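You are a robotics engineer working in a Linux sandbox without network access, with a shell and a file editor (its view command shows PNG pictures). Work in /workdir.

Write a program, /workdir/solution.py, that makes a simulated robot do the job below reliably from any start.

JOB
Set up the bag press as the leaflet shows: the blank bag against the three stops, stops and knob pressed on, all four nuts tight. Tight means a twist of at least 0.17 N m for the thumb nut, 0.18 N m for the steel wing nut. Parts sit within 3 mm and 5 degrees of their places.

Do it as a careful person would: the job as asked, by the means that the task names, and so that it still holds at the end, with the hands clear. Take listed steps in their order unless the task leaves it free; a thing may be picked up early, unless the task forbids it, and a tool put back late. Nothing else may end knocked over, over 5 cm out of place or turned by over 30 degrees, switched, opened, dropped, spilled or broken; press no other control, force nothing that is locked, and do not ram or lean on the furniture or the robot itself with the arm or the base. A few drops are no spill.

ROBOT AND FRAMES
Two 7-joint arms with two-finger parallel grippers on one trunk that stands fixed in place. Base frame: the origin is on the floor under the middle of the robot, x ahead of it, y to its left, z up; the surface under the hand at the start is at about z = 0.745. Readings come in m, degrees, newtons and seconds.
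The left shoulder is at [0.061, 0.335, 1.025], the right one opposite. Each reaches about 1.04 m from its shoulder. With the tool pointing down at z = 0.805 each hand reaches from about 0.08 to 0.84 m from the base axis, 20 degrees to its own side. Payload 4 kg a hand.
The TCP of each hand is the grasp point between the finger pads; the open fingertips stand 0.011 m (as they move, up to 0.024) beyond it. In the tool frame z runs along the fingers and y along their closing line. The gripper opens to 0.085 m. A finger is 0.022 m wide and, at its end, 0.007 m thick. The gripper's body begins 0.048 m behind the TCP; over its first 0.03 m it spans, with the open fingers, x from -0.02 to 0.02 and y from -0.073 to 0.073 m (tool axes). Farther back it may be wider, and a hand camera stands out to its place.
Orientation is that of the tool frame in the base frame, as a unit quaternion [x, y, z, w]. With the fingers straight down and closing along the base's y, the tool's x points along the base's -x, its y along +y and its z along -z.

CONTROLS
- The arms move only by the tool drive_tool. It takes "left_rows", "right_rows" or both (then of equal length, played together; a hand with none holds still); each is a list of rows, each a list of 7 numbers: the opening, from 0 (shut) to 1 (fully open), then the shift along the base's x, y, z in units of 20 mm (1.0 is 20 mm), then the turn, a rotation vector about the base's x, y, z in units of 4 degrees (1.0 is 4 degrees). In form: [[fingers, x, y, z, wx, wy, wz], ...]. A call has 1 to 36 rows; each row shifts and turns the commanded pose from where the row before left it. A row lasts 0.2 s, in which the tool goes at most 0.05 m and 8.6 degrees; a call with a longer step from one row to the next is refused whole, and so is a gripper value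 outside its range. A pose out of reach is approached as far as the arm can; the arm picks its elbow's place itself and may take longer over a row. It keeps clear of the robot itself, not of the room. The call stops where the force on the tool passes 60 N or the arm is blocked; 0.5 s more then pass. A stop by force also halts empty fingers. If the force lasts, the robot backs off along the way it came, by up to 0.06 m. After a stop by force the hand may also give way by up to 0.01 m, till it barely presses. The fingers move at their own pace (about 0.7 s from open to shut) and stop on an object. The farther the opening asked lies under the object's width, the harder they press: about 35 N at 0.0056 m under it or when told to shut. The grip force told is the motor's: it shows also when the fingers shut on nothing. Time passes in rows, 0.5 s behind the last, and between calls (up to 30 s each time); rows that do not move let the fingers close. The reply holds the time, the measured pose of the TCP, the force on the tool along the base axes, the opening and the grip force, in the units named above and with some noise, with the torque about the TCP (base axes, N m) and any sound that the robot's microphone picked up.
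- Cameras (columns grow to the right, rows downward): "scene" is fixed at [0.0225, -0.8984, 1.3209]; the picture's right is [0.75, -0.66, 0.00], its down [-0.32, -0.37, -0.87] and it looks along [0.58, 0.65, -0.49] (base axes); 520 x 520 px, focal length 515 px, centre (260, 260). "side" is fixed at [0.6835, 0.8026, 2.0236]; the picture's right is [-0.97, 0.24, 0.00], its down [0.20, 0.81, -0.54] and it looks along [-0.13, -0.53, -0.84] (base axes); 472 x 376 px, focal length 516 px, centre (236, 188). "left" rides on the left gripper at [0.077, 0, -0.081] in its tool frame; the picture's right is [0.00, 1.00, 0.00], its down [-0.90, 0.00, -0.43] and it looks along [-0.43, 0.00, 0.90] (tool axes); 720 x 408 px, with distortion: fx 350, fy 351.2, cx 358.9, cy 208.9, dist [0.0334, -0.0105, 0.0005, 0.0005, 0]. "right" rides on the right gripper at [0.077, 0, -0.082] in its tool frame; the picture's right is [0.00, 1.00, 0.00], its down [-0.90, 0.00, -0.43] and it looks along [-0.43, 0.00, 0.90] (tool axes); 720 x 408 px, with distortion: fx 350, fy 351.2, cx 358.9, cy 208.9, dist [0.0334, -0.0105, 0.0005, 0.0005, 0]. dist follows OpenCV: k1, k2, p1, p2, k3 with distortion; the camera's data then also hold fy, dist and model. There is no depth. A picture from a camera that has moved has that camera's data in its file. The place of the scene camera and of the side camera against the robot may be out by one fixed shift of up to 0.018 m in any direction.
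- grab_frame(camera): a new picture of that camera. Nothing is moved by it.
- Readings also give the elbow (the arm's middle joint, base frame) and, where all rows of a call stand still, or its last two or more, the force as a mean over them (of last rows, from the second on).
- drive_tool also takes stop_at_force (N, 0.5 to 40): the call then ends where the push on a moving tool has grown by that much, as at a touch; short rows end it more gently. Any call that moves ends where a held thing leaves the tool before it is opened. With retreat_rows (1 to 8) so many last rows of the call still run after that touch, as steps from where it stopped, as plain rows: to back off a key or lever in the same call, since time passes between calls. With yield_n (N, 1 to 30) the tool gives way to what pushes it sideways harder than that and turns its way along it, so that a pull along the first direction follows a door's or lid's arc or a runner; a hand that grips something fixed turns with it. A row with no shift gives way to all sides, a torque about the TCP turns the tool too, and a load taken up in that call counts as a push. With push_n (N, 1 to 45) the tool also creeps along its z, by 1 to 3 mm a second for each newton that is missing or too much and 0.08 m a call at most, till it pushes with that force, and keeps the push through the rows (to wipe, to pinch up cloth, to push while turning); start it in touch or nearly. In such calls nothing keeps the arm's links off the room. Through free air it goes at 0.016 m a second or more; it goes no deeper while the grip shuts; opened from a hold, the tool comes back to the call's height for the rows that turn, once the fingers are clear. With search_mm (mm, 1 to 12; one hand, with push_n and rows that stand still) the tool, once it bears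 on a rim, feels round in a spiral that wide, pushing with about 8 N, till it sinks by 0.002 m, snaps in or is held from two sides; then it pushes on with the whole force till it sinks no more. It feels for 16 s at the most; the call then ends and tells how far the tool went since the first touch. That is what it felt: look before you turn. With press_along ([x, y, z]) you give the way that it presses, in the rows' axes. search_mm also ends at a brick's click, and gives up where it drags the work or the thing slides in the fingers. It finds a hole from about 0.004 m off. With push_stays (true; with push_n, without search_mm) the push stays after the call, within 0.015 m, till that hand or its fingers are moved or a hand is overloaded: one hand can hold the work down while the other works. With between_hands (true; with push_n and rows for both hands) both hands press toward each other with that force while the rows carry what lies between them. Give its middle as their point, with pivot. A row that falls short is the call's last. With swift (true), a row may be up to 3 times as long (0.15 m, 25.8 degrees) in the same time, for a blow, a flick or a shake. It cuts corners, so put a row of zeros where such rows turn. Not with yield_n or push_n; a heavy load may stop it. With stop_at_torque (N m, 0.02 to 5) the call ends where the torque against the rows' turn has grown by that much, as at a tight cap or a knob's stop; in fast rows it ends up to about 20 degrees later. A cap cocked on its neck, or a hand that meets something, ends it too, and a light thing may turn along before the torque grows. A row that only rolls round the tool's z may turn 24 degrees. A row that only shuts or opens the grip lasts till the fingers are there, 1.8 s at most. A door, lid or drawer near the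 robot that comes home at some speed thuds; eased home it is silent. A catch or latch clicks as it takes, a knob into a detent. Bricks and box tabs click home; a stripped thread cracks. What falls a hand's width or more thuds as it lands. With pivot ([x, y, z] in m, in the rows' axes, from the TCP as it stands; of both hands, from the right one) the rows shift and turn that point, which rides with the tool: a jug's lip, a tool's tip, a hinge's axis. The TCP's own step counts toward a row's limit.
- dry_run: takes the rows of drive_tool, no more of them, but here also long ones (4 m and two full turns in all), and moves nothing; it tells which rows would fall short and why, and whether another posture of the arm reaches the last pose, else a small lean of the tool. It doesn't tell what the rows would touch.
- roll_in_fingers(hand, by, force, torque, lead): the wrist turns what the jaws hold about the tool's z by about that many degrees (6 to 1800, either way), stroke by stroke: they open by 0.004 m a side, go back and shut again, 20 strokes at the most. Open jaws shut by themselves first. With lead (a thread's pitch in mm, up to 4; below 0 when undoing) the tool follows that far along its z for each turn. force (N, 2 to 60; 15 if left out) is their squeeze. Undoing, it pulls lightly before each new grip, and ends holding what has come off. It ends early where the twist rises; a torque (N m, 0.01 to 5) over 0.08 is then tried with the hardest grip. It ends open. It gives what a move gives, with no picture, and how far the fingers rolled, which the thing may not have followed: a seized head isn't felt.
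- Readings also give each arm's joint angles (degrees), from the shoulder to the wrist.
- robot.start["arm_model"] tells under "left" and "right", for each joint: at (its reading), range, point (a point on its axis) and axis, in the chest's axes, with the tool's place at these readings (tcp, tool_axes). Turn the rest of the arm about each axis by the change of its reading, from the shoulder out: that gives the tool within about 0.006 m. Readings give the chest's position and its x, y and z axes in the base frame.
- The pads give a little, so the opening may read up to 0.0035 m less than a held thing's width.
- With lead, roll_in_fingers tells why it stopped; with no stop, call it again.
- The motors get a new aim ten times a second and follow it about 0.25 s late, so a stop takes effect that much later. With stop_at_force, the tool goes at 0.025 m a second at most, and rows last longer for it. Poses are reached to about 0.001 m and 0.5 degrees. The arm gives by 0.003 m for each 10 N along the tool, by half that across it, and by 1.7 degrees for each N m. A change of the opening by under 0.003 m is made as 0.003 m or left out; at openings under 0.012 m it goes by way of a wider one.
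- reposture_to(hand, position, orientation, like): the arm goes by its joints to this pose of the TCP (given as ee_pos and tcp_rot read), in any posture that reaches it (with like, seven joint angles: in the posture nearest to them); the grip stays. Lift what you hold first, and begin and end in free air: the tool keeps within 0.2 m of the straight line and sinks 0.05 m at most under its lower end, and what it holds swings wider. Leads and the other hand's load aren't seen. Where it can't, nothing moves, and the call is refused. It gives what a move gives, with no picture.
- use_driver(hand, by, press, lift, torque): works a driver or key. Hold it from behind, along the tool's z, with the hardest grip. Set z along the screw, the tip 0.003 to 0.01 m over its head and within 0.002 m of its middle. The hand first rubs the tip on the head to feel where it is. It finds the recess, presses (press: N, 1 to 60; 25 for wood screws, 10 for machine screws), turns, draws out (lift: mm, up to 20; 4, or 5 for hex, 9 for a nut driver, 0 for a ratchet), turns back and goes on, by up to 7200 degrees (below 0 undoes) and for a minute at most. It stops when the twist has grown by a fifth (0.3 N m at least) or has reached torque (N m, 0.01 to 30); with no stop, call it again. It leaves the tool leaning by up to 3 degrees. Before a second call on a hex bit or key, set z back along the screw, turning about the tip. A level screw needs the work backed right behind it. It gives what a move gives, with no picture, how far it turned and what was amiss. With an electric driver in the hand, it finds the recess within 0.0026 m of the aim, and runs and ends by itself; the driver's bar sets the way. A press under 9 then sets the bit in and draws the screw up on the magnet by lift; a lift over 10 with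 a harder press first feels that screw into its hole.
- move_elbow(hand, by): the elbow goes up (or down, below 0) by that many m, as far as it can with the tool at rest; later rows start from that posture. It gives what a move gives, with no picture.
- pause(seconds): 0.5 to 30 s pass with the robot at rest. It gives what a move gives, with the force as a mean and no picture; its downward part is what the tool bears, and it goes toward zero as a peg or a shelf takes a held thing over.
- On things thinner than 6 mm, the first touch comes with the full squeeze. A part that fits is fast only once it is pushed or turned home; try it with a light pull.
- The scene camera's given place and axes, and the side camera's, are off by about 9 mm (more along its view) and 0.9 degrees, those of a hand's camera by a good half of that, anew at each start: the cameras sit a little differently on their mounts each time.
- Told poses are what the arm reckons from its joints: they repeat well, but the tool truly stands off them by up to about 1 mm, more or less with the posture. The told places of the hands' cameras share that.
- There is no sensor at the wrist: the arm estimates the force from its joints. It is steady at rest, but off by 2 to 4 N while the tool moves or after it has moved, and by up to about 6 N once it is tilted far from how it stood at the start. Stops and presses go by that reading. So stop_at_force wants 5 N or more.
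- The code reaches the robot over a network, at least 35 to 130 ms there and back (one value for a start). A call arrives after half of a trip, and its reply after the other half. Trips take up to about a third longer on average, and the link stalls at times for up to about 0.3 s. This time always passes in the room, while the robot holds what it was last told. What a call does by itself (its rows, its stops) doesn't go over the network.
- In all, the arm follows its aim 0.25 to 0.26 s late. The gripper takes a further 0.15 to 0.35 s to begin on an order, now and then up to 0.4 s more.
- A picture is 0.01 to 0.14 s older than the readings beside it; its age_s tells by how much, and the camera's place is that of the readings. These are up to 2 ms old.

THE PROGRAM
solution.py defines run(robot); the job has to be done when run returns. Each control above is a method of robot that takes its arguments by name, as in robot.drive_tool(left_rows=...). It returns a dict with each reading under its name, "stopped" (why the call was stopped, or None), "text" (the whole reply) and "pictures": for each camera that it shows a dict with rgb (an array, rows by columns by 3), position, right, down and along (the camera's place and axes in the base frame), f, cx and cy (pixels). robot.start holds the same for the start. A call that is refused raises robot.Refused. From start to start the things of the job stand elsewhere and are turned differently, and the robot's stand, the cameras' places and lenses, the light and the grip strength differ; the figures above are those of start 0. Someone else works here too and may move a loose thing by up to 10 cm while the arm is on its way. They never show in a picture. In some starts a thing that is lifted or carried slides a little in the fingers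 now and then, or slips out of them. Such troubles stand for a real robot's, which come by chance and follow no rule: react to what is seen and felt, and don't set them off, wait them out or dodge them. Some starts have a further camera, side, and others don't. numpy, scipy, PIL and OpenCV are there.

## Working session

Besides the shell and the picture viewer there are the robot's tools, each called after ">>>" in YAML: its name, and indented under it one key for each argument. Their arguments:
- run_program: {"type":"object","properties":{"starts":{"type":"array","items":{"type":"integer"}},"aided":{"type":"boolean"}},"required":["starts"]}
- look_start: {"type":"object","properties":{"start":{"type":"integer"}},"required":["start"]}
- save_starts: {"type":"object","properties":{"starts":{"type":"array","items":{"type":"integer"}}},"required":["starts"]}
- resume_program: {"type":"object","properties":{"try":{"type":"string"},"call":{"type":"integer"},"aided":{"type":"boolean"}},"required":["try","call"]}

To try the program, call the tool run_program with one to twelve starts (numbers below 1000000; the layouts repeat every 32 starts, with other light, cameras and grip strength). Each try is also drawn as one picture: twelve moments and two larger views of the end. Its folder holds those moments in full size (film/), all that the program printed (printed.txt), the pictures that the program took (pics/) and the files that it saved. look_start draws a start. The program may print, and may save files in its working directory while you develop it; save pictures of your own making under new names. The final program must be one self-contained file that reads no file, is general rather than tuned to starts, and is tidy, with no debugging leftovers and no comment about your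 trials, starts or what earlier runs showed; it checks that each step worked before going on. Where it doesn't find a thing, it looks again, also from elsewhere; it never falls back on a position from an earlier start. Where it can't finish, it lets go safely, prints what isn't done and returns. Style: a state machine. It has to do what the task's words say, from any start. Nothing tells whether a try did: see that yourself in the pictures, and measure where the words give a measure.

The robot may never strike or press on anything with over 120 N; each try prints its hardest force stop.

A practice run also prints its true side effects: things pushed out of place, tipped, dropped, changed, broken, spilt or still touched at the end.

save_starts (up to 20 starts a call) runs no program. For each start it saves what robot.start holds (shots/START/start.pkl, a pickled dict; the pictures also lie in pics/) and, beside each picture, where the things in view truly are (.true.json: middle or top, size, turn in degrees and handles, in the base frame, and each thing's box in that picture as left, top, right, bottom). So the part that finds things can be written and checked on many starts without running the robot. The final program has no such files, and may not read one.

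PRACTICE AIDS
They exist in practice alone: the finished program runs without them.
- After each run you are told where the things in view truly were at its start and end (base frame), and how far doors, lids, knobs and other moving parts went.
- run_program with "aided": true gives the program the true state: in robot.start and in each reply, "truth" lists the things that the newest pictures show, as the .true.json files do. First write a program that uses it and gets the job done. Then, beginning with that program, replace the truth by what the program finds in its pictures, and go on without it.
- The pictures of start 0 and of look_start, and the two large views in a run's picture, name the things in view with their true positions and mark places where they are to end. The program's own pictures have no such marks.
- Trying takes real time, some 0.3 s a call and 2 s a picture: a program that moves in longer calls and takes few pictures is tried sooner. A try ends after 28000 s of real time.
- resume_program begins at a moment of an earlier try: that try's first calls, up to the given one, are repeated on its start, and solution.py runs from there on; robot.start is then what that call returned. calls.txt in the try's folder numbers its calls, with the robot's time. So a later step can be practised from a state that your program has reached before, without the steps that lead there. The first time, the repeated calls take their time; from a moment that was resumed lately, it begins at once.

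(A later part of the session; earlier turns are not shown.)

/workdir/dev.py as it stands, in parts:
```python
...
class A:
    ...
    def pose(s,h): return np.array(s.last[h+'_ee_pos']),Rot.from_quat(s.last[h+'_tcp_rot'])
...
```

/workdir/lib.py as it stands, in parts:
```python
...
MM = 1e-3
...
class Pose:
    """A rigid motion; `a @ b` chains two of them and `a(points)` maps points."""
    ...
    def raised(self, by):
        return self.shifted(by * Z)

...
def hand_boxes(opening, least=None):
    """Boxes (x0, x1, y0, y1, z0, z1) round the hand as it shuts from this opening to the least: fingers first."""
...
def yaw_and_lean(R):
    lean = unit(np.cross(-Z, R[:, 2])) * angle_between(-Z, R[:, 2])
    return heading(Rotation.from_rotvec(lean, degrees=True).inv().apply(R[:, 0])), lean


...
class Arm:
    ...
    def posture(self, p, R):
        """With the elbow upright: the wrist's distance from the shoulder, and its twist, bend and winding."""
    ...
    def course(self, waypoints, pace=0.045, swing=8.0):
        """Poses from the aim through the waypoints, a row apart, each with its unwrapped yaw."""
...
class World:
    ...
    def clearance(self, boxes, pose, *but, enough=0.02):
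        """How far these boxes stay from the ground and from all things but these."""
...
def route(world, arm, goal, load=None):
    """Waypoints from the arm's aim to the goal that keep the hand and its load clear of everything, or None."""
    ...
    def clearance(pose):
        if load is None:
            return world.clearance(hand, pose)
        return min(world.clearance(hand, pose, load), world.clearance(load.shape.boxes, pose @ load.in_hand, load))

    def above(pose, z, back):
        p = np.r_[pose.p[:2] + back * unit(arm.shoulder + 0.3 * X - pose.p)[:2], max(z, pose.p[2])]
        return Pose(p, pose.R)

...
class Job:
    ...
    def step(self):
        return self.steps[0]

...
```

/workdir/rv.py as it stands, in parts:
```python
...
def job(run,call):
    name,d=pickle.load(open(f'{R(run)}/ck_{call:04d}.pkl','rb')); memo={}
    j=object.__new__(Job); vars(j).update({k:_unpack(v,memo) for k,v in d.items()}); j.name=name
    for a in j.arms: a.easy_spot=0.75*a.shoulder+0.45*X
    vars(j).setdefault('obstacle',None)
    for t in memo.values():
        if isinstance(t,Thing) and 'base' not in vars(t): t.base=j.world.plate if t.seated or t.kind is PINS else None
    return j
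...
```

```bash
cd /workdir && cat > tmp/d1.py <<'EOF'
from rv import *
j=job('060_start378',50); arm=j.arm; w=j.world; th=j.thing
tool=j.target@th.in_hand.inv; above=tool.raised(j.step.entry+0.01)
hand=hand_boxes(max(arm.opening,arm.asked_opening),min(arm.opening,arm.asked_opening))
def cl(p): return w.clearance(hand,p,th)/MM,w.clearance(th.shape.boxes,p@th.in_hand,th)/MM
print(above.p,yaw_and_lean(above.R),cl(above),cl(arm.aim),arm.posture(above.p,above.R))
for p,_ in arm.course([above],0.015,6): print(p.p,cl(p))
for p,_ in arm.course([Pose(np.r_[arm.aim.p[:2],.84],arm.aim.R),Pose(np.r_[above.p[:2],.84],above.R),above],0.015,6): print(p.p,cl(p))
print(route(w,arm,above,th))
for t in w.things: print(t.kind.name,t.pose.p,t.pose.yaw, t.rating)
EOF
./py tmp/d1.py
```

```text
[0.55 0.16 0.82] (29.936876905928326, array([-3.44,  5.97,  0.  ])) (np.float64(13.439390230944634), np.float64(9.800000000000013)) (20.0, 20.0) (array(0.74), np.float64(1.7763324943501713), np.float64(104.62845737850121), np.float64(-14.822827695787025))
[0.52 0.14 0.83] (20.0, 20.0)
[0.53 0.14 0.82] (np.float64(19.695222306074662), np.float64(19.255311096740183))
[0.54 0.15 0.82] (np.float64(15.66281811664859), np.float64(12.070965925250906))
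[0.55 0.16 0.82] (np.float64(13.439390230944634), np.float64(9.800000000000013))
[0.5  0.13 0.84] (20.0, 20.0)
[0.52 0.14 0.84] (20.0, 20.0)
[0.53 0.14 0.84] (20.0, 20.0)
[0.54 0.15 0.84] (20.0, 20.0)
[0.55 0.16 0.84] (20.0, 20.0)
[0.55 0.16 0.83] (20.0, 20.0)
[0.55 0.16 0.82] (np.float64(13.439390230944634), np.float64(9.800000000000013))
None
plate's pins [0.54 0.02 0.77] -90.06314169590951 0.0
leaflet's easel [ 0.73 -0.02  0.76] -90.06189361538715 0.0
bag's stand [0.7  0.34 0.75] -89.93064366501561 0.0
bag [0.7  0.34 0.82] -89.93064366501561 0.8762929018834358
screen [0.49 0.38 0.75] -75.31411969659122 0.8473650200222032
squeegee [ 0.71 -0.38  0.75] -1.8251717497086284 0.9326246002265287
holder [ 0.7  -0.29  0.75] -90.08949140845363 1.2387641681127382
hinge bar [0.64 0.33 0.75] -89.98494659879894 0.9510824060170359
knob [ 0.42 -0.42  0.75] -4.47345575716472 1.1538762121098673
jaw [ 0.53 -0.33  0.76] -89.86220203710486 1.2907316033075968
jaw [ 0.53 -0.39  0.76] -90.51133630806356 1.2306562747955416
thumb nut [ 0.47 -0.2   0.75] 0.9309660613230607 1.290641297150559
hinge block [ 0.75 -0.29  0.75] 49.35563067064939 1.3387304001580866
hinge block [ 0.63 -0.24  0.75] 68.1065121977434 1.2662796660790478
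thumb nut [ 0.47 -0.25  0.75] 124.39628626293388 1.2637047714347025
keeper [ 0.6  -0.43  0.75] -157.85444944674217 1.4045876738292744
stop [ 0.41 -0.26  0.75] -3.0728039422970648 1.1012296857133288
stop [ 0.44 -0.35  0.75] 0.36199387970568836 1.0915392782222912
keeper [ 0.64 -0.18  0.75] 67.50723751666835 1.3158369037113045
rest [ 0.56 -0.22  0.75] -175.10600553366461 1.0561513212457618
rest [ 0.59 -0.3   0.75] -127.52045903182085 1.1655249775633618
wing nut [ 0.49 -0.44  0.76] -107.38228705585013 1.0769455501953753
wing nut [ 0.47 -0.32  0.75] 89.797639763568 1.183492493369453
stop [0.5  0.13 0.8 ] 119.73271043284707 1.2130166515505856
```

```bash
cd /workdir && cat src/a_geom.py
```

```text
"""Sets up the bag press as its leaflet shows.

The program is a state machine.  Every state does one thing, checks the outcome
in the hand cameras' pictures or by touch, and names the state that follows.
Lengths are in metres and angles in degrees, unless a name says otherwise.
"""
import contextlib
import copy
import dataclasses
import functools
import itertools
import time

import cv2
import numpy as np
from scipy import fft, sparse
from scipy.sparse.csgraph import connected_components, dijkstra
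from scipy.sparse.linalg import spsolve
from scipy.spatial import ConvexHull
from scipy.spatial.distance import cdist
from scipy.spatial.transform import Rotation

MM = 1e-3
X, Y, Z = np.eye(3)
MAT_THICKNESS, PLATE_THICKNESS = 9 * MM, 18 * MM
BENCH_LEVEL = 0.745
MAT_LEVEL = BENCH_LEVEL + MAT_THICKNESS
PLATE_LEVEL = MAT_LEVEL + PLATE_THICKNESS


# ---------------------------------------------------------------- poses

def unit(v):
    return v / np.maximum(np.linalg.norm(v, axis=-1, keepdims=True), 1e-12)


def turn(axis, degrees):
    return Rotation.from_rotvec(np.radians(degrees) * np.asarray(axis, float)).as_matrix()


def rotation_vector(matrix):
    return Rotation.from_matrix(matrix).as_rotvec(degrees=True)


def wrap(degrees, period=360.0):
    return (degrees + period / 2) % period - period / 2


def heading(v):
    return float(np.degrees(np.arctan2(v[1], v[0])))


def angle_between(a, b):
    return float(np.degrees(np.arccos(np.clip(unit(a) @ unit(b), -1, 1))))


def ramp(value, low, high):
    return np.clip((value - low) / (high - low), 0, 1)


class Pose:
    """A rigid motion; `a @ b` chains two of them and `a(points)` maps points."""

    def __init__(self, p=(0, 0, 0), R=np.eye(3)):
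        self.p, self.R = np.array(p, float), np.array(R, float)

    def __matmul__(self, other):
        return Pose(self(other.p), self.R @ other.R)

    def __call__(self, points):
        return np.asarray(points, float) @ self.R.T + self.p

    @property
    def inv(self):
        return Pose(-self.p @ self.R, self.R.T)

    @property
    def yaw(self):
        return heading(self.R[:, 0])

    @property
    def tilt(self):
        return angle_between(self.R[:, 2], Z)

    def shifted(self, by):
        return Pose(self.p + by, self.R)

    def raised(self, by):
        return self.shifted(by * Z)

    def turned(self, R, about):
        return Pose(about + R @ (self.p - about), R @ self.R)


def placed(x=0.0, y=0.0, z=0.0, yaw=0.0):
    return Pose((x, y, z), turn(Z, yaw))


# ---------------------------------------------------------------- shapes

def box(x0, x1, y0, y1, z0, z1):
    return np.array(list(itertools.product((x0, x1), (y0, y1), (z0, z1))), float)


def lathe(profile, at=(0, 0), sides=24, axes=(0, 1, 2)):
    """Corners of a turned body; the profile lists (radius, height)."""
    a = (np.arange(sides) + 0.5) * 2 * np.pi / sides
    points = np.zeros((len(profile) * sides, 3))
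    points[:, axes] = np.vstack([np.c_[at[0] + r * np.cos(a), at[1] + r * np.sin(a), np.full(sides, h)]
                                 for r, h in profile])
    return points


def slab(outline, y0, y1):
    """Corners of a plate whose outline is drawn in x and z."""
    return np.array([(x, y, z) for x, z in outline for y in (y0, y1)], float)


def disc(centre, normal, radius):
    return np.array(centre, float) * MM, np.array(normal, float), radius * MM


class Shape:
    """A union of convex pieces (corners in mm) whose edges are rounded by the fillet, with round marks on its faces."""

    def __init__(self, pieces, marks=(), step=1.5, fillet=0.0):
        self.pieces = [np.asarray(p) * MM for p in pieces]
        self.marks, self.fillet = marks, fillet * MM
        self.corners = np.vstack(self.pieces)
        self.centre = (self.corners.min(0) + self.corners.max(0)) / 2
        self.radius = np.linalg.norm(self.corners - self.centre, axis=1).max()
        self.boxes = np.array([np.c_[p.min(0), p.max(0)].ravel() for p in self.pieces])
        hulls = [ConvexHull(p) for p in self.pieces]
        self.planes = [np.unique(h.equations.round(7), axis=0) for h in hulls]
        rows = [row for h in hulls for row in self._creases(h, step * MM)]
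        rows = np.array(rows)
        rows = rows[self._is_crease(rows[:, :3], rows[:, 3:6], rows[:, 6:9])]
        rings = [row for mark in marks for row in self._ring(*mark)]
        self.is_mark = np.arange(len(rows) + len(rings)) >= len(rows)
        rows = np.vstack([rows] + rings)
        self.points, self.tangents, self.n1, self.n2 = (rows[:, i:i + 3] for i in (0, 3, 6, 9))
        self.weights = rows[:, 12] / (step * MM)
        self.smooth = ((self.n1 * self.n2).sum(1) > np.cos(np.radians(35))) & ~self.is_mark

    @staticmethod
    def _creases(hull, step):
        for i, (face, neighbours) in enumerate(zip(hull.simplices, hull.neighbors)):
            for k, j in enumerate(neighbours):
                n1, n2 = hull.equations[i, :3], hull.equations[j, :3]
                if j > i and n1 @ n2 < 0.9999:
                    a, b = hull.points[np.delete(face, k)]
                    length = np.linalg.norm(b - a)
                    count = max(1, round(length / step))
                    for s in (np.arange(count) + 0.5) / count:
                        yield np.r_[a + s * (b - a), (b - a) / length, n1, n2, length / count]

    def _is_crease(self, points, tangents, normals):
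        """Drops edges that are buried, or are mere seams between two pieces."""
        across = np.cross(tangents, normals)
        filled = np.zeros(len(points))
        for a in np.radians(np.arange(7.5, 360, 15)):
            filled += self.contains(points + 0.1 * MM * (np.cos(a) * normals + np.sin(a) * across))
        owners = sum((points @ p[:, :3].T + p[:, 3]).max(1) < 0.02 * MM for p in self.planes)
        return (owners == 1) | ((filled != 12) & (filled != 24))

    @staticmethod
    def _ring(centre, normal, radius):
        u = unit(np.cross(normal, (0.6, 0.7, 0.4)))
        v = np.cross(normal, u)
        for a in np.arange(16) * np.pi / 8:
            out = np.cos(a) * u + np.sin(a) * v
            yield np.r_[centre + radius * out, np.cross(normal, out), normal, normal, 1.5 * MM]

    def gaps(self, points):
        """About how far the points lie outside; below zero inside."""
        return np.min([(points @ p[:, :3].T + p[:, 3]).max(1) for p in self.planes], 0)

    def contains(self, points, margin=0.0):
        return self.gaps(points) < margin

    def hides(self, points, eye, margin=-0.05 * MM):
        """Which of the points this shape hides from the eye (both in its own frame)."""
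        hidden = np.zeros(len(points), bool)
        for p in self.planes:
            here = points @ p[:, :3].T + p[:, 3] - margin
            rate = p[:, :3] @ eye + p[:, 3] - margin - here
            t = -here / np.where(np.abs(rate) < 1e-12, 1e-12, rate)
            enter = np.where(rate < 0, t, 0).max(1)
            leave = np.where(rate >= 0, t, 1).min(1)
            hidden |= np.maximum(enter, 0) < np.minimum(leave, 1)
        return hidden

    def visible(self, eye):
        """The edge points that show as edges from the eye: their indices, and where on the fillet they show."""
        sight = unit(eye - self.points)
        a, b = (sight * self.n1).sum(1), (sight * self.n2).sum(1)
        shown = np.flatnonzero(np.where(self.smooth, a * b < 0, np.maximum(a, b) > np.where(self.is_mark, 0.3, 0.02)))
        shown = shown[~self.hides(self.points[shown], eye)]
        n1, n2, a, b = self.n1[shown], self.n2[shown], a[shown, None], b[shown, None]
        outward = unit(np.where(a * b < 0, np.abs(b) * n1 + np.abs(a) * n2, n1 + n2))
        return shown, self.points[shown] + self.fillet * (outward - (n1 + n2) / (1 + (n1 * n2).sum(1, keepdims=True)))


# ---------------------------------------------------------------- pictures

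EDGE_CONTRAST = 0.06


def slope_field(image, covered):
    """Edge strength from 0 to 1, with twice the edge's direction as its phase."""
    image = np.log(image.astype(np.float32) + 20)
    square = -((cv2.Sobel(image, -1, 0, 1, scale=0.25) + 1j * cv2.Sobel(image, -1, 1, 0, scale=0.25)) ** 2).mean(2)
    return square / (np.abs(square) + (2 * EDGE_CONTRAST) ** 2) * cv2.erode(covered.astype(np.float32), np.ones((3, 3)))


class View:
    """A picture with its camera; `mount` corrects the camera's told place and `grey` its colour cast."""

    def __init__(self, picture, mount=Pose(), grey=np.ones(3)):
        axes = np.array([picture["right"], picture["down"], picture["along"]], float).T
        self.told = Pose(picture["position"], Rotation.from_matrix(axes).as_matrix())
        self.pose = self.told @ mount
        self.rgb = np.ascontiguousarray(picture["rgb"])
        self.focal = np.array([picture["f"], picture.get("fy", picture["f"])])
        self.middle = np.array([picture["cx"], picture["cy"]])
        self.dist = np.array(picture.get("dist", np.zeros(5)), float)
        self.size = np.array(self.rgb.shape[1::-1])
        self.smooth = cv2.GaussianBlur(self.rgb.astype(np.float32), (0, 0), 0.7)
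        self.grey = grey
        self.blockers, self.surfaces, self.tones = [], (), {}
        self.slopes = functools.cache(self._slopes)

    def _slopes(self):
        field = slope_field(self.smooth, np.ones(self.rgb.shape[:2]))
        return np.dstack([field.real, field.imag]).astype(np.float32)

    def project(self, points):
        local = (np.asarray(points, float) - self.pose.p) @ self.pose.R
        depth = np.maximum(local[..., 2], 1e-3)
        x, y = np.clip(local[..., 0] / depth, -2, 2), np.clip(local[..., 1] / depth, -2, 2)
        k1, k2, p1, p2, _ = self.dist
        r2 = np.minimum(x * x + y * y, 3)
        gain = 1 + k1 * r2 + k2 * r2 * r2
        return np.stack([x * gain + 2 * p1 * x * y + p2 * (r2 + 2 * x * x),
                         y * gain + 2 * p2 * x * y + p1 * (r2 + 2 * y * y)], -1) * self.focal + self.middle

    def normalised(self, pixels):
        K = np.array([[self.focal[0], 0, self.middle[0]], [0, self.focal[1], self.middle[1]], [0, 0, 1]])
        return cv2.undistortPoints(np.array(pixels, float).reshape(-1, 1, 2), K, self.dist).reshape(-1, 2)

    def on_level(self, pixels, z):
        n = self.normalised(pixels)
        rays = np.c_[n, np.ones(len(n))] @ self.pose.R.T
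        return self.pose.p + rays * ((z - self.pose.p[2]) / np.minimum(rays[:, 2], -1e-3))[:, None]

    def within(self, pixels, border=3):
        return ((pixels > border) & (pixels < self.size - 1 - border)).all(-1)

    def among(self, things, surfaces=()):
        """The same view, knowing that these things may stand in the way, and of these surfaces: (thing, height on it)."""
        view = copy.copy(self)
        view.blockers, view.surfaces = self.blockers + [(thing.shape, thing.pose, -0.3 * MM) for thing in things], surfaces
        view.__dict__.pop("ground", None)
        view.__dict__.pop("open_area", None)
        return view

    def hidden(self, points):
        hidden = np.zeros(len(points), bool)
        sight = unit(points - self.pose.p)
        for shape, pose, margin in self.blockers:
            offset = pose(shape.centre) - self.pose.p
            near = np.flatnonzero(offset @ offset - (sight @ offset) ** 2 < (shape.radius + MM) ** 2)
            if len(near):
                back = pose.inv
                hidden[near] |= shape.hides(back(points[near]), back(self.pose.p), margin)
        return hidden

    def sees(self, points, border=3):
        """Which points lie in the picture and behind none of the known things in the way."""
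        return self.within(self.project(points), border) & ~self.hidden(points)

    def ground(self):
        """For every fourth pixel: where its ray meets the bench or a surface, and the number of that surface."""
        grid = np.stack(np.meshgrid(*(np.arange(1.5, n, 4) for n in self.size)), -1)
        points = self.on_level(grid.reshape(-1, 2), BENCH_LEVEL + 7 * MM)
        rays, numbers = points - self.pose.p, np.zeros(len(points), int)
        for number, (thing, height) in enumerate(self.surfaces, 1):
            hits = self.pose.p + rays * (thing.pose.p[2] + height - self.pose.p[2]) / (BENCH_LEVEL + 7 * MM - self.pose.p[2])
            met = thing.shape.contains(thing.pose.inv(hits) * (1, 1, 0) + (height - 0.1 * MM) * Z)
            points[met], numbers[met] = hits[met], number
        return points, numbers.reshape(grid.shape[:2])

    def open_area(self):
        """The pixels in which no known thing covers the ground."""
        points, surface = self.ground
        covered = cv2.dilate(self.hidden(points + 3 * MM * Z).reshape(surface.shape).astype(np.uint8), np.ones((3, 3), np.uint8))
        return 1 - cv2.resize(covered, tuple(self.size), interpolation=cv2.INTER_NEAREST)

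    def sample(self, pixels, image=None):
        pixels = pixels.astype(np.float32)
        return cv2.remap(self.smooth if image is None else image, pixels[..., 0], pixels[..., 1],
                         cv2.INTER_LINEAR, borderMode=cv2.BORDER_REPLICATE)

    def surroundings(self):
        """The colour of the bare surface round each pixel: a median over the surface that the pixel shows."""
        small, surface = cv2.resize(self.rgb, tuple(self.size // 4), interpolation=cv2.INTER_AREA), self.ground[1]
        neutral = (np.indices(surface.shape).sum(0) % 2 * 255).astype(np.uint8)[..., None]
        around = small.copy()
        for number in np.unique(surface):
            counted = (surface == number) & (self.open_area[::4, ::4] > 0)
            around[surface == number] = cv2.medianBlur(np.where(counted[..., None], small, neutral), 31)[surface == number]
        return cv2.resize(around, tuple(self.size), interpolation=cv2.INTER_NEAREST)

    def likeness(self, tone):
        """How much each pixel looks like this colour, from 0 to 255; near full brightness all colours pale."""
        if len(self.surfaces) not in self.tones:
            r, g, b = (self.smooth / self.grey + 6).astype(np.float32).transpose(2, 0, 1)
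            top, low = np.maximum(np.maximum(r, g), b), np.minimum(np.minimum(r, g), b)
            around = (self.surroundings() / self.grey + 6).astype(np.float32)
            lift = top / around.max(2)
            plain = ramp(low / top, 0.74, 0.86)
            paler = ramp(low / top - around.min(2) / around.max(2), 0.08, 0.18)
            cooler = ramp(b / r * around[..., 0] / around[..., 2], 1.035, 1.09)
            greenness = 2 * around[..., 1] / (around[..., 0] + around[..., 2])
            less_green = ramp(greenness, 1.03, 1.06) * ramp(greenness - 2 * g / (r + b), 0.035, 0.075)
            neutral = np.maximum(np.maximum(paler, cooler), less_green)
            white = plain * np.maximum(ramp(lift, 1.15, 1.35), neutral * ramp(lift, 0.75, 1))
            shade = (r + g + b) / around.sum(2)
            black = ramp(low / top, 0.62, 0.76) * np.maximum(ramp(shade, 0.75, 0.55), neutral * ramp(shade - 0.4 * less_green, 1, 0.85))
            rg, gb, rb = np.array([r - g, g - b, r - b]) / top * (1 + 0.7 * ramp(top, 220, 255))
            tones = dict(
                yellow=ramp(np.minimum(rb, gb), 0.3, 0.42),
                orange=ramp(rb, 0.58, 0.7) * ramp(rg, 0.2, 0.3) * ramp(gb, 0.1, 0.2),
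                red=ramp(rg, 0.27, 0.38) * ramp(gb, 0.2, 0.1),
                green=ramp(-rg, 0.08, 0.18),
                blue=ramp(-rb, 0.16, 0.3) * ramp(-gb, 0.02, 0.1),
                wood=ramp(rb, 0.12, 0.24) * ramp(rg, 0.02, 0.08),
                steel=np.maximum(np.maximum(white, plain * neutral), 0.5 * black), black=black, white=white, plain=plain)
            self.tones[len(self.surfaces)] = {name: (255 * share).astype(np.uint8) for name, share in tones.items()}
        return self.tones[len(self.surfaces)][tone]

    def silhouette(self, shape, pose, origin, size):
        mask = np.zeros((size, size), np.float32)
        for piece in shape.pieces:
            pixels = np.round((self.project(pose(piece)) - origin) * 8).astype(np.int32)
            cv2.fillConvexPoly(mask, cv2.convexHull(pixels), 1, cv2.LINE_8, 3)
        return mask


# ---------------------------------------------------------------- fitting shapes to edges

def shown_edges(view, shape, pose):
    """The shape's visible edge points: indices, places, pixels and normals in the picture."""
    index, points = shape.visible(pose.inv(view.pose.p))
    seen = view.sees(pose(points))
    index, points = index[seen], pose(points[seen])
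    pixels = view.project(points)
    along = unit(view.project(points + 0.1 * MM * shape.tangents[index] @ pose.R.T) - pixels)
    return index, points, pixels, along[:, ::-1] * (1, -1)


def edge_offsets(view, pixels, normals, reach):
    """Looks across each expected edge: how far off the real one lies, and its contrast."""
    steps = np.arange(-reach - 1.5, reach + 1.6, 0.5)
    line = pixels[:, None] + steps[:, None] * normals[:, None]
    along = (normals[:, ::-1] * (1, -1))[:, None]
    profile = sum(view.sample(line + k * along) for k in (-1, 0, 1)) / 3
    slope = np.linalg.norm(profile[:, 2:] - profile[:, :-2], axis=2) / np.sqrt(3)
    slope /= profile.mean((1, 2))[:, None] + 20
    steps = steps[2:-2]
    before, mid, after = slope[:, :-2], slope[:, 1:-1], slope[:, 2:]
    merit = mid / (mid + EDGE_CONTRAST) * np.exp(-0.5 * (steps / reach) ** 2) * ((mid >= before) & (mid > after))
    row, best = np.arange(len(mid)), merit.argmax(1)
    before, mid, after = before[row, best], mid[row, best], after[row, best]
    fine = 0.25 * (after - before) / np.maximum(2 * mid - before - after, 1e-6)
    return steps[best] + np.clip(fine, -0.25, 0.25), mid * (merit[row, best] > 0)


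def edge_support(views, shape, pose):
    """How much of the shape's edges the pictures bear out, and how much of them they should show."""
    good = total = 0.0
    for view in views:
        index, _, pixels, normals = shown_edges(view, shape, pose)
        if len(index):
            offset, contrast = edge_offsets(view, pixels, normals, 2)
            merit = contrast ** 2 / (contrast ** 2 + (0.5 * EDGE_CONTRAST) ** 2) * np.exp(-0.5 * (offset / 0.8) ** 2)
            good += merit @ shape.weights[index]
            total += shape.weights[index].sum()
    return good, total


def edge_score(views, shape, pose):
    good, total = edge_support(views, shape, pose)
    return good / (total + 3)


def fit(views, shape, pose, slack, reaches=(6, 4, 3, 2, 2), axes=np.eye(3), anchor=None):
    """Moves the shape onto the edges in the pictures.

    `slack` tells how far it may stray from the anchor: mm along the three axes, degrees about them.
    """
    anchor = anchor or pose
    stiffness = 1 / (np.array(slack, float) * np.r_[[MM] * 3, [np.pi / 180] * 3]) ** 2
    for reach in reaches:
        centre = pose(shape.centre)
        rates, offsets, weights = [], [], []
        for view in views:
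            index, points, pixels, normals = shown_edges(view, shape, pose)
            if len(index):
                offset, contrast = edge_offsets(view, pixels, normals, reach)
                rate = np.stack([((view.project(points + 1e-5 * a) - pixels) * normals).sum(1) for a in np.eye(3)], 1) / 1e-5
                rates.append(np.c_[rate @ axes, np.cross(points - centre, rate) @ axes])
                offsets.append(offset)
                weights.append(shape.weights[index] * contrast ** 2 / (contrast ** 2 + EDGE_CONTRAST ** 2))
        if not rates:
            break
        J, offset, weight = np.vstack(rates), np.concatenate(offsets), np.concatenate(weights)
        strayed = np.r_[(centre - anchor(shape.centre)) @ axes, np.radians(rotation_vector(pose.R @ anchor.R.T)) @ axes]
        step = np.zeros(6)
        for scale in reach * np.array([0.7, 0.4, 0.25, 0.25]):
            w = weight / (1 + ((offset - J @ step) / scale) ** 2) ** 2
            step = np.linalg.solve(J.T @ (J * w[:, None]) + np.diag(stiffness), J.T @ (w * offset) - stiffness * strayed)
        pose = pose.turned(Rotation.from_rotvec(axes @ step[3:]).as_matrix(), centre).shifted(axes @ step[:3])
    return pose
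```

```bash
cd /workdir && cat src/b_things.py src/d_calib.py | cut -c1-200
```

```text
# ---------------------------------------------------------------- kinds of things

ROUND = [placed(yaw=yaw) for yaw in range(0, 360, 15)]
TWO_WAYS = [Pose(), placed(yaw=180)]


class Kind:
    """A kind of thing: its shape, its pieces' colours, and the motions that leave it the same.

    A pinch is a way to grip it: the middle between the pads, the closing line, the width (mm) and a cost.
    The fingers may take it askew by one of its skews; it then swings square to them as it is lifted.
    """

    def __init__(self, name, shape, tones, pinches=(), same=(Pose(),), count=1, skews=(0,)):
        self.name, self.shape, self.pinches, self.same, self.count, self.skews = name, shape, pinches, same, count, skews
        self.tone = tones[0]
        self.spots = [(tone, *self._face_spots(piece))
                      for tone, piece in zip(itertools.chain(tones, itertools.repeat(tones[-1])), shape.pieces) if tone]

    def _face_spots(self, piece):
        """Points spread over a piece's bare faces, with their normals."""
        hull, random = ConvexHull(piece), np.random.default_rng(0)
        a, b, c = piece[hull.simplices].transpose(1, 0, 2)
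        area = np.linalg.norm(np.cross(b - a, c - a), axis=1)
        face = random.choice(len(area), int(np.clip(area.sum() / (8 * MM) ** 2, 6, 80)), p=area / area.sum())
        points = np.einsum("nk,nkd->nd", random.dirichlet((1, 1, 1), len(face)), piece[hull.simplices[face]])
        normals = hull.equations[face, :3]
        bare = ~self.shape.contains(points + 0.2 * MM * normals)
        for centre, _, radius in self.shape.marks:
            bare &= np.linalg.norm(points - centre, axis=1) > radius + MM
        return points[bare], normals[bare]

    def lying(self, downs, apart):
        """It on the level z = 0 with its middle over the origin, once for each distinct one of its own directions down."""
        found = []
        for down in downs:
            if all(angle_between(same.R @ down, -pose.R[2]) > apart for same in self.same for pose in found):
                R = Rotation.align_vectors([-Z], [down])[0].as_matrix()
                found.append(Pose(np.r_[-(R @ self.shape.centre)[:2], -(self.shape.corners @ R[2]).min()], R))
        return found

    def restings(self):
        """The ways in which it stays lying on a level surface; upright comes first."""
        low, high = self.shape.corners.min(0), self.shape.corners.max(0)
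        inside = low + (high - low) * np.random.default_rng(0).random((4000, 3))
        corners = self.shape.corners - inside[self.shape.contains(inside)].mean(0)
        downs = []
        for *down, height in sorted(np.unique(ConvexHull(corners).equations.round(6), axis=0), key=lambda plane: plane[2]):
            foot = self.lying([np.array(down)], 0)[0].R @ corners[corners @ down + height > -0.05 * MM].T
            if ConvexHull(foot[:2].T, qhull_options="QJ").equations[:, 2].max() < 0.03 * height:
                downs.append(np.array(down))
        return self.lying(downs, 9)

    def holds(self):
        return Grasps(self, False)

    def takes(self):
        return Grasps(self, True) if any(self.skews) else self.holds

    @functools.cache
    def leanings(self, apart):
        """All the other ways in which it may lie when something props it up, so many degrees apart."""
        return self.lying(unit(np.random.default_rng(0).normal(size=(900, 3))), apart)


class Grasps:
    """All poses of the tool, in a thing's frame, at which the fingers hold one of its pinches, or else take it."""

    def __init__(self, kind, taking):
        found = []
        for middle, axis, width, cost in kind.pinches:
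            across, middle = Z if axis[2] == 0 else np.cross(axis, X), np.array(middle) * MM
            for side, angle, depth in itertools.product((1, -1), range(0, 360, 5), (0, 2.5, 5, 8, 11)):
                along = turn(axis, angle) @ -across
                tool = Pose(middle + (depth * MM - fingertip(width * MM)) * along, np.c_[np.cross(side * axis, along), side * axis, along])
                if box_gaps(tool.inv(kind.shape.points[::2]), hand_boxes((width + 4) * MM)).min() > 1.2 * MM:
                    for skew in kind.skews:
                        pose = tool.turned(turn(tool.R[:, 0], skew * taking), middle)
                        found.append((pose.p, pose.R, (width + abs(skew * taking) / 3) * MM, cost + 1.2 * ((depth - 9) / 9) ** 2 + abs(skew) / 6))
        self.p, self.R, self.width, self.cost = map(np.array, zip(*found))

    def __getitem__(self, index):
        return Pose(self.p[index], self.R[index])

    def at(self, poses):
        """The tool's places and rotations, by grasp and by pose of the thing."""
        p, R = np.array([pose.p for pose in poses]), np.array([pose.R for pose in poses])
        return p + np.einsum("sij,gj->gsi", R, self.p), R @ self.R[:, None]


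class Thing:
    def __init__(self, kind, pose, rating=0.0):
        self.kind, self.shape, self.pose, self.rating = kind, kind.shape, pose, rating
        self.base = self.in_hand = None
        self.evidence, self.troubles = 0.0, 0

    @property
    def place(self):
        return self.pose(self.shape.centre)

    @property
    def telling_line(self):
        """The line of sight that shows how it lies: the two ends of a stop differ only by a hole, and the bag is thin."""
        return self.pose.R[:, 2] if self.kind in (STOP, BAG) else Z


PLATE = Kind("plate", PLATE_SHAPE, ["green", "wood"])
PINS = Kind("plate's pins", PINS_SHAPE, [None])
MAT = Kind("mat", MAT_SHAPE, ["plain"])
LEAFLET = Kind("leaflet", LEAFLET_SHAPE, ["plain"])
EASEL = Kind("leaflet's easel", EASEL_SHAPE, [None])
HOLDER = Kind("holder", HOLDER_SHAPE, ["wood"])
BAG_STAND = Kind("bag's stand", BAG_STAND_SHAPE, ["wood"])
STOP = Kind("stop", STOP_SHAPE, ["yellow"], [((0, 0, 10), X, 18, 0)], ROUND, 3)
REST = Kind("rest", REST_SHAPE, ["white"], [((0, 0, 13), X, 32, 0), ((0, 0, 13), Y, 16, 0.2), ((0, 0, 11), Z, 22, 0.5)], count=2)
BLOCK = Kind("hinge block", BLOCK_SHAPE, ["blue"],
             [((0, 6, 12), X, 24, 0), ((0, -2.5, 12), Y, 56, 0.6), ((0, 7, 10.5), Z, 21, 0.5)], count=2)
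BAR = Kind("hinge bar", BAR_SHAPE, ["plain"], [((0, 8, 14), Y, 16, 0), ((0, 8, 11), Z, 22, 0.5)], skews=(0, -6, 6, -12, 12, -16, 16))
KEEPER = Kind("keeper", KEEPER_SHAPE, ["black"],
              [((0, 7, 4.5), X, 24, 0), ((0, -12, 4.5), X, 24, 0.5), ((0, -3, 4.5), Y, 56, 0.6), ((0, -3, 4.5), Z, 9, 0.5)],
              [Pose(), Pose((0, 0, 9 * MM), turn(Y, 180))], 2)
THUMB_NUT = Kind("thumb nut", THUMB_NUT_SHAPE, ["yellow"], [((0, 0, 10.6), X, 23.4, 0)], ROUND, 2)
BAG = Kind("bag", BAG_SHAPE, ["plain"], [((x, 47, 0.5), Z, 4, abs(x) / 150) for x in (-80, -40, 0, 40)], skews=(0, -4, 4, -8, 8))
SCREEN = Kind("screen", SCREEN_SHAPE, ["wood"] * 4 + ["green", None],
              [((-90, 0, 12), X, 20, 0), ((90, 0, 12), X, 20, 0), ((0, 85, 12), Y, 20, 0.3)])
JAW = Kind("jaw", JAW_SHAPE, ["red"],
           [((0, -2, 4.2), X, 24, 0), ((0, 3, -0.5), X, 24, 1.5), ((0, -6, 4.2), Y, 40, 0.6), ((0, -10, 4.2), Z, 8.3, 0.5)], count=2)
WING_NUT = Kind("wing nut", WING_NUT_SHAPE, ["steel"], [((0, 0, 8), Y, 15, 0), ((0, 0, 17), X, 39.4, 1)], TWO_WAYS, 2)
KNOB = Kind("knob", KNOB_SHAPE, ["black"], [((0, 0, 19), X, 24, 0)], ROUND)
SQUEEGEE = Kind("squeegee", SQUEEGEE_SHAPE, ["wood", "orange"],
                [((0, 0, 55), Y, 17.2, 0), ((40, 0, 50), Y, 17.2, 0.7), ((25, 0, 32.8), Z, 65.6, 0.5)], TWO_WAYS)
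SMALL_KINDS = [STOP, REST, BLOCK, KEEPER, THUMB_NUT, JAW, WING_NUT, KNOB]
LOOSE_KINDS = [BAG, SCREEN, SQUEEGEE, HOLDER, BAR] + SMALL_KINDS


def lookalikes(tone):
    return [kind for kind in SMALL_KINDS if kind.tone == tone or {kind.tone, tone} == {"white", "steel"}]


# ---------------------------------------------------------------- calibrating a hand camera

class Chart:
    """A level patch of the room, seen from straight above: rows run along x, columns along y."""

    def __init__(self, low, high, z, cell):
        self.low, self.high, self.z, self.cell = np.array(low[:2], float), np.array(high[:2], float), z, cell
        self.shape = tuple(np.ceil((self.high - self.low) / cell).astype(int))

    def points(self, cells):
        """From (column, row) to the room."""
        cells = np.asarray(cells, float)
        return np.concatenate([self.low + cells[..., ::-1] * self.cell, np.full(cells.shape[:-1] + (1,), self.z)], -1)

    def grid(self):
        return self.points(np.stack(np.meshgrid(np.arange(self.shape[1]), np.arange(self.shape[0])), -1))

    def pixels(self, view):
        """Each cell's place in the picture, and whether the picture shows it."""
        coarse = view.project(self.points(np.stack(np.meshgrid(*(np.arange(0, n + 8, 8) for n in self.shape[::-1])), -1)))
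        columns, rows = np.meshgrid(*(np.arange(n, dtype=np.float32) / 8 for n in self.shape[::-1]))
        pixels = cv2.remap(coarse.astype(np.float32), columns, rows, cv2.INTER_LINEAR)
        return pixels, (view.sample(pixels, view.open_area) > 0) & view.within(pixels)

    def draw(self, view):
        pixels, covered = self.pixels(view)
        return view.sample(pixels, view.rgb), covered


def colour_cast(colours):
    """The tint of pixels that are mostly grey in truth."""
    return np.median((colours + 6) / (colours + 6).mean(1, keepdims=True), 0)


def mount_by_pads(arm, pictures, shifts):
    """The camera's mount as the open finger pads tell it; they alone stay sharp in the mean picture."""
    mean = dict(pictures[0], rgb=np.mean([p["rgb"] for p in pictures], 0),
                position=np.zeros(3), right=X, down=Y, along=Z)
    views, shape = [View(mean)], pad_shape(round(arm.opening / MM, 1))
    expected = (arm.told_camera @ arm.mount).inv
    tries = [fit(views, shape, expected.shifted(np.array(shift) * (MM, MM, 1.5 * MM)), (8, 8, 12, 0.01, 0.01, 0.01), (12, 8, 5, 3, 2, 2))
             for shift in itertools.product(shifts, repeat=3)]
    pads = max(tries, key=lambda pose: edge_score(views, shape, pose))
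    return arm.told_camera.inv @ pads.inv, edge_score(views, shape, pads)


def feature_tracks(views, level):
    """Spots that show in several pictures: for each sighting its picture, its spot and its pixel."""
    found = []
    for view in views:
        reach = view.on_level([(0, 0), (719, 0), (160, 300), (560, 300)], level)
        chart = Chart(np.maximum(reach.min(0), view.pose.p - 0.35), np.minimum(reach.max(0), view.pose.p + 0.35), level, 0.7 * MM)
        image, covered = chart.draw(view)
        inner = cv2.erode(covered.astype(np.uint8), np.ones((15, 15), np.uint8))
        keys, looks = cv2.SIFT_create(1200, contrastThreshold=0.008).detectAndCompute(cv2.cvtColor(image, cv2.COLOR_RGB2GRAY), inner)
        keep = [i for i, key in enumerate(keys) if 2.5 < key.size < 20]
        found.append((chart.points(np.reshape([keys[i].pt for i in keep], (-1, 2))), looks[keep] if keep else np.zeros((0, 128))))
    links = []
    starts = np.cumsum([0] + [len(places) for places, _ in found])
    for (i, (places, looks)), (j, (others, other_looks)) in itertools.combinations(enumerate(found), 2):
        if min(len(places), len(others)) > 1:
            unlike = cdist(looks, other_looks) + 1e4 * (cdist(places, others) > 0.02)
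            best, second = np.partition(unlike, 1, axis=1)[:, :2].T
            links += [(starts[i] + a, starts[j] + unlike[a].argmin()) for a in np.flatnonzero((best < 170) & (best < 0.7 * second))]
    links = np.reshape(links, (-1, 2)).astype(int)
    graph = sparse.coo_matrix((np.ones(len(links)), links.T), shape=(starts[-1],) * 2)
    spot = connected_components(graph, directed=False)[1]
    picture = np.repeat(np.arange(len(views)), np.diff(starts))
    count = np.bincount(spot)
    distinct = np.bincount(np.unique(np.c_[spot, picture], axis=0)[:, 0])
    keep = ((count > 1) & (count == distinct))[spot]
    places = np.vstack([places for places, _ in found])
    return picture[keep], np.unique(spot[keep], return_inverse=True)[1], places[keep]


def adjust_mount(views, mount, pivot):
    """Bundle adjustment: turns the mount about the pivot (camera's frame) till the pictures agree on level surfaces."""
    picture, spot, places = feature_tracks(views, MAT_LEVEL)
    if len(spot) < 30:
        return mount
    seen = np.vstack([v.normalised(v.project(places[picture == i])) for i, v in enumerate(views) if (picture == i).any()])
    origins = np.array([(v.told @ mount).p for v in views])[picture]
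    rotations = np.array([(v.told @ mount).R for v in views])[picture]
    spots = np.stack([np.bincount(spot, places[:, k]) for k in range(3)], 1) / np.bincount(spot)[:, None]
    first_spot = 3 + 6 * len(views)
    columns = np.c_[np.tile(np.arange(3), (len(spot), 1)), 3 + 6 * picture[:, None] + np.arange(6),
                    first_spot + 3 * spot[:, None] + np.arange(3)]
    heights = first_spot + 2 + 3 * np.arange(len(spots))
    spread = np.r_[[0.007] * 3, np.tile([0.4 * MM] * 3 + [0.0006] * 3, len(views)), np.full(spots.size, 0.02)]

    def misses(u):
        local = np.einsum("nij,ni->nj", rotations, spots[spot] + u[:, 9:] - origins - u[:, 3:6])
        local = Rotation.from_rotvec(-u[:, :3]).apply(Rotation.from_rotvec(-u[:, 6:9]).apply(local) - pivot) + pivot
        return ((local[:, :2] / local[:, 2:] - seen) * views[0].focal).ravel()

    x = np.zeros(len(spread))
    for scale in (10, 6, 4, 2, 1, 0.7, 0.5, 0.5, 0.5):
        miss = misses(x[columns])
        slopes = np.stack([(misses(x[columns] + 1e-6 * e) - miss) / 1e-6 for e in np.eye(12)], 1)
        J = sparse.csr_matrix((slopes.ravel(), (np.repeat(np.arange(len(miss)), 12), np.repeat(columns, 2, 0).ravel())),
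                              (len(miss), len(x)))
        error = np.linalg.norm(miss.reshape(-1, 2), axis=1)
        weight = np.repeat(1 / (1 + (error / scale) ** 2) ** 2, 2) / 0.3 ** 2
        stiffness, strayed = spread ** -2.0, x.copy()
        if scale <= 2:
            above = (spots[:, 2] + x[heights])[:, None] - (BENCH_LEVEL, MAT_LEVEL, PLATE_LEVEL)
            strayed[heights] = above[np.arange(len(above)), np.abs(above).argmin(1)]
            stiffness[heights] += (MM * (1 + (strayed[heights] / (2.5 * MM * scale)) ** 2)) ** -2
        x -= spsolve((J.T @ sparse.diags(weight) @ J + sparse.diags(stiffness)).tocsc(), J.T @ (weight * miss) + stiffness * strayed)
    return mount @ Pose().turned(Rotation.from_rotvec(x[:3]).as_matrix(), pivot)


def calibrate(arm, pictures):
    """Finds where the camera truly sits on the hand; tells whether the pads were made out."""
    for shifts in ((-10, -5, 0, 5, 10), (-3, 0, 3), (-6, -1.5, 1.5, 6)):
        arm.mount, score = mount_by_pads(arm, pictures, shifts)
        if score > 0.7:
            break
    pivot = (arm.told_camera @ arm.mount).inv(np.zeros(3))
    arm.mount = adjust_mount([arm.view(p) for p in pictures], arm.mount, pivot)
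    arm.mount, score = mount_by_pads(arm, pictures, [0])
    return score > 0.4
```

```bash
cd /workdir && cat src/e_find.py; grep -n "#" src/b_shapes.py | cut -c1-200; python3 -m pyflakes lib.py 2>&1 | head; awk 'length>140' lib.py | wc -l
```

```text
# ---------------------------------------------------------------- finding large things by their outlines

def edge_field(views, chart):
    """The slope field over the chart, averaged over the views."""
    total, count = np.zeros(chart.shape, np.complex64), np.zeros(chart.shape, np.float32)
    fine = Chart(chart.low, chart.high, chart.z, chart.cell / 2)
    for view in views:
        pixels, covered = fine.pixels(view)
        field = slope_field(view.sample(pixels), covered)
        real, imaginary, weight = (cv2.GaussianBlur(a.astype(np.float32), (0, 0), 1)[::2, ::2] for a in (field.real, field.imag, covered))
        total += real + 1j * imaginary
        count += weight
    return total / (count + 0.3)


def outline_candidates(views, shape, resting, height, area, yaws, count):
    """Poses within the area at which the shape's edges at this height coincide with edges in the pictures."""
    points, tangents = resting(shape.points), shape.tangents @ resting.R.T
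    rim = (np.abs(points[:, 2] - height) < 2.5 * MM) & (np.abs(tangents[:, 2]) < 0.2) & ~shape.smooth
    points, tangents = (a[rim, 0] + 1j * a[rim, 1] for a in (points, tangents))
    lengthwise = (tangents ** 2 * np.mean(tangents ** 2).conj()).real >= 0
    weights = np.where(lengthwise, lengthwise.sum(), (~lengthwise).sum()) ** -0.8
    border = int(np.abs(points).max() / area.cell) + 2
    chart = Chart(area.low - border * area.cell, area.high + border * area.cell, area.z + height, area.cell)
    size = [fft.next_fast_len(n) for n in chart.shape]
    spectrum = fft.fft2(edge_field(views, chart), size)
    best, best_yaw = np.zeros(area.shape, np.float32), np.zeros(area.shape)
    for yaw in yaws:
        spin = np.exp(1j * np.radians(yaw))
        cells = points * spin / chart.cell
        template = np.zeros(size, np.complex64)
        np.add.at(template, (np.round(cells.real).astype(int), np.round(cells.imag).astype(int)), weights * (tangents * spin) ** 2)
        match = fft.ifft2(spectrum * fft.fft2(template).conj()).real[border:border + area.shape[0], border:border + area.shape[1]]
        best_yaw[match > best] = yaw
        best = np.maximum(best, match)
    return [placed(*area.grid[row, column], best_yaw[row, column]) @ resting for row, column in peaks(best, 3, 0)[:count]]


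def level_shifts(reach, step):
    steps = np.linspace(-reach, reach, 2 * round(reach / step) + 1)
    return np.stack(np.meshgrid(steps, steps, 0), -1).reshape(-1, 3)


def slid_onto_edges(views, shapes, pose, reach):
    """The pose, slid level to where the shapes' edges are best borne out; parallel edges mislead a plain fit."""
    shifts = level_shifts(reach, max(0.6 * MM, reach / 22))
    merit = -0.04 * np.linalg.norm(shifts, axis=1) / reach
    for shape in shapes:
        good, total = 0.0, 10.0
        for view in views:
            index, points, _, normals = shown_edges(view, shape, pose)
            for few in (slice(first, first + 100) for first in range(0, len(index), 100)):
                slopes = view.sample(view.project(points[few] + shifts[:, None]), view.slopes()) @ (1, 1j)
                good += np.maximum(-(slopes * (normals[few] @ (-1j, 1)) ** 2).real, 0) @ shape.weights[index[few]]
            total += shape.weights[index].sum()
        merit += good / total
    return pose.shifted(shifts[merit.argmax()])


def centred_on_pins(views, pins, pose):
    """The pose, slid onto these pins, and how well they show: by their tops if those shine, else by their outlines."""
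    shifts, shines = level_shifts(2.4 * MM, 0.15 * MM), []
    for view, piece in itertools.product(views, pins.pieces):
        rim = piece[piece[:, 2] == piece[:, 2].max()]
        if view.sees(pose(rim)).all():
            rings = [pose(rim + by * unit(rim - rim.mean(0))) + shifts[:, None] for by in (-0.3 * MM, 0.8 * MM)]
            inner, outer = (np.log(view.sample(view.project(ring)).mean(2) + 20) for ring in rings)
            shines.append(np.tanh((inner - outer) / 0.25).mean(1))
    shine = np.mean(shines or [[0]], 0)
    if shine.max() > 0.7:
        return pose.shifted(shifts[shine.argmax()]), shine.max()
    fits = [fit(views, pins, pose.shifted(shift), (1, 1, 0.02, 0.01, 0.01, 0.01), (2, 2)) for shift in level_shifts(1.5 * MM, 1.5 * MM)]
    return max(((pose, edge_score(views, pins, pose)) for pose in fits), key=lambda pair: pair[1])


def colour_peak(views, tone, chart, size):
    """The middle of the square of this size that shows most of the colour."""
    total, count = np.zeros(chart.shape, np.float32), np.full(chart.shape, 1e-3, np.float32)
    for view in views:
        pixels, covered = chart.pixels(view)
        total += view.sample(pixels, view.likeness(tone)) * covered
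        count += covered
    share = cv2.blur(total / count, (round(size / chart.cell),) * 2, borderType=cv2.BORDER_CONSTANT)
    return chart.grid[np.unravel_index(share.argmax(), share.shape)]


def peaks(image, apart, least):
    """(row, column) of the local maxima, the highest first."""
    found = np.argwhere((image == cv2.dilate(image, np.ones((2 * apart + 1,) * 2, np.uint8))) & (image > least))
    return found[np.argsort(-image[tuple(found.T)])]


# ---------------------------------------------------------------- rating a supposed thing

def facing(view, shape, pose, points, normals):
    """Which of the shape's surface points the view shows well."""
    eye = pose.inv(view.pose.p)
    shown = (unit(eye - points) * normals).sum(1) > 0.3
    shown[shown] = view.sees(pose(points[shown])) & ~shape.hides(points[shown], eye)
    return shown


def colour_score(views, kind, pose):
    """The share of the thing's visible surface that has its colour."""
    likeness = [np.zeros(1)]
    for view in views:
        for tone, points, normals in kind.spots:
            shown = facing(view, kind.shape, pose, points, normals)
            if shown.any():
                likeness.append(view.sample(view.project(pose(points[shown]))[None], view.likeness(tone))[0])
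    return np.concatenate(likeness).mean() / 255


def hole_score(views, shape, pose):
    """From 1 where the holes that should show do so, to -1 where they don't."""
    votes = []
    for view in views:
        for centre, normal, radius in shape.marks:
            if facing(view, shape, pose, centre[None], normal[None])[0]:
                u = unit(np.cross(normal, (0.6, 0.7, 0.4)))
                ring = np.array([turn(normal, a) @ u for a in range(0, 360, 45)]) * radius
                inner, outer = view.sample(view.project(pose(centre + [0.45 * ring, 1.55 * ring]))).sum(2) + 30
                votes.append(2 * ramp(np.median(outer) / inner.mean(), 1.05, 1.35) - 1)
    return sum(votes) / (len(votes) + 1)


def sighting(views, kind, pose):
    """A supposed thing, rated by how well the pictures bear it out: about 1 where it truly is."""
    good, total = edge_support(views, kind.shape, pose)
    thing = Thing(kind, pose, good / (total + 3) + 0.4 * colour_score(views, kind, pose) + 0.15 * hole_score(views, kind.shape, pose))
    thing.evidence = good
    return thing


# ---------------------------------------------------------------- finding small things by their colour

def colour_patches(views, chart, tones):
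    """Places where a patch of a small part's colour, size and crispness shows: (strength, tone, place)."""
    blur = lambda image, size: cv2.GaussianBlur(image, (0, 0), size / chart.cell)
    total, count = np.zeros((len(tones) + 1,) + chart.shape, np.float32), np.full(chart.shape, 1e-3, np.float32)
    for view in views:
        pixels, covered = chart.pixels(view)
        slope = slope_field(view.sample(pixels), covered)
        crispness = blur(np.abs(slope), 9 * MM) - np.hypot(blur(slope.real, 9 * MM), blur(slope.imag, 9 * MM))
        weight = blur(covered.astype(np.float32), 5 * MM) ** 4 * covered * (0.25 / np.linalg.norm(chart.grid - view.pose.p, axis=2)) ** 4
        total += np.array([crispness] + [view.sample(pixels, view.likeness(tone)) / np.float32(255) for tone in tones]) * weight
        count += weight
    crispness, *likenesses = total / count
    found = []
    for tone, likeness in zip(tones, likenesses):
        strength = (blur(likeness, 7 * MM) - blur(likeness, 25 * MM)) * ramp(crispness, 0.05, 0.25)
        found += [(strength[row, column], tone, chart.grid[row, column])
                  for row, column in peaks(strength, round(0.012 / chart.cell), 0.07)]
    return found


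def nearest_views(views, place, count):
    """The nearest few views that show the place and its surroundings."""
    around = place + box(-15, 15, -15, 15, 0, 10) * MM
    showing = ([view for view in views if view.sees(around).mean() > 0.8]
               or [view for view in views if view.sees((around + place) / 2).mean() > 0.6]
               or [view for view in views if view.sees(around).mean() > 0.3])
    return sorted(showing, key=lambda view: np.linalg.norm(view.pose.p - place))[:count]


def clearest_views(views, shape, pose, count):
    """The few views that show most of the shape from nearest."""
    points = pose(shape.points[::max(1, len(shape.points) // 60)])
    shares = np.array([view.sees(points).mean() for view in views])
    merits = shares / [np.linalg.norm(view.pose.p - pose(shape.centre)) for view in views]
    return [views[i] for i in np.argsort(-merits)[:count] if shares[i] > 0.15]


def silhouette_guesses(views, kind, place, restings):
    """For each way of resting, the turns and places at which the thing best covers its colour in the first view."""
    view = views[0]
    middle = view.project(place)
    half = int(view.focal[0] * (kind.shape.radius + 4 * MM) / ((place - view.pose.p) @ view.pose.R[:, 2]) * 1.2)
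    roam = max(8, half // 2)
    origin = np.round(middle).astype(int) - half
    likeness = (view.likeness(kind.tone) / np.float32(255) - 0.4) * view.open_area
    likeness = cv2.getRectSubPix(likeness, (2 * (half + roam) + 1,) * 2, tuple(origin + half + 0.0))
    guesses = []
    for resting in restings:
        period = 360 // sum(angle_between(same.R @ resting.R[2], resting.R[2]) < 1 for same in kind.same)
        tries = []
        for yaw in range(0, period, 15):
            pose = placed(*place[:2], 0, yaw) @ resting
            mask = view.silhouette(kind.shape, pose, origin, 2 * half + 1)
            _, cover, _, corner = cv2.minMaxLoc(cv2.matchTemplate(likeness, mask, cv2.TM_CCORR))
            centre = pose(kind.shape.centre)
            moved = view.on_level(view.project(centre) + corner - roam, centre[2])[0]
            tries.append((cover, pose.shifted(moved - centre)))
        covers = np.array([cover for cover, _ in tries])
        local = np.flatnonzero((covers >= np.roll(covers, 1)) & (covers >= np.roll(covers, -1)))
        guesses += [tries[i] for i in sorted(local, key=lambda i: -covers[i])[:4]]
    return sorted(guesses, key=lambda guess: -guess[0])


def edge_guesses(views, shape, place, restings):
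    """The ways of resting in all their turns, each at the place near this one where its edges match best; the best come first."""
    shifts = level_shifts(0.018, 0.8 * MM) + np.outer(range(-6, 15, 4), Z)[:, None] * MM
    windows, guesses = [], []
    for view in views:
        middle, scale = np.round(view.project(place)), view.focal[0] / ((place - view.pose.p) @ view.pose.R[:, 2])
        half, roam = int(scale * (shape.radius + 8 * MM) * 1.2), int(scale * 0.03)
        field = view.sample(middle + np.indices((2 * (half + roam) + 1,) * 2).T - half - roam, view.slopes())
        windows.append((middle - half, 2 * half + 1, cv2.GaussianBlur(field, (0, 0), scale * MM), view.project(place + shifts) - middle + roam))
    for resting, yaw in itertools.product(restings, range(0, 360, 15)):
        pose, good, total = placed(*place[:2], 0, yaw) @ resting, 0.0, 10.0
        for view, (origin, size, field, offsets) in zip(views, windows):
            index, _, pixels, normals = shown_edges(view, shape, pose)
            template, cells = np.zeros((size, size), np.complex64), np.clip(np.round(pixels - origin).astype(int), 0, size - 1)
            np.add.at(template, (cells[:, 1], cells[:, 0]), (normals @ (1, -1j)) ** 2 * shape.weights[index])
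            good += view.sample(offsets, cv2.matchTemplate(field, np.dstack([template.real, template.imag]), cv2.TM_CCORR))
            total += shape.weights[index].sum()
        guesses.append((good.max() / total ** 0.8, pose.shifted(shifts.reshape(-1, 3)[good.argmax()])))
    return [pose for _, pose in sorted(guesses, key=lambda guess: -guess[0])]
3:# ---------------------------------------------------------------- the things, measured in mm
19:# The plate's frame lies in the middle of its top: x to the robot's right, y away from the robot.
61:# The hand, in the tool's frame.
python3.13: No module named pyflakes
10
```

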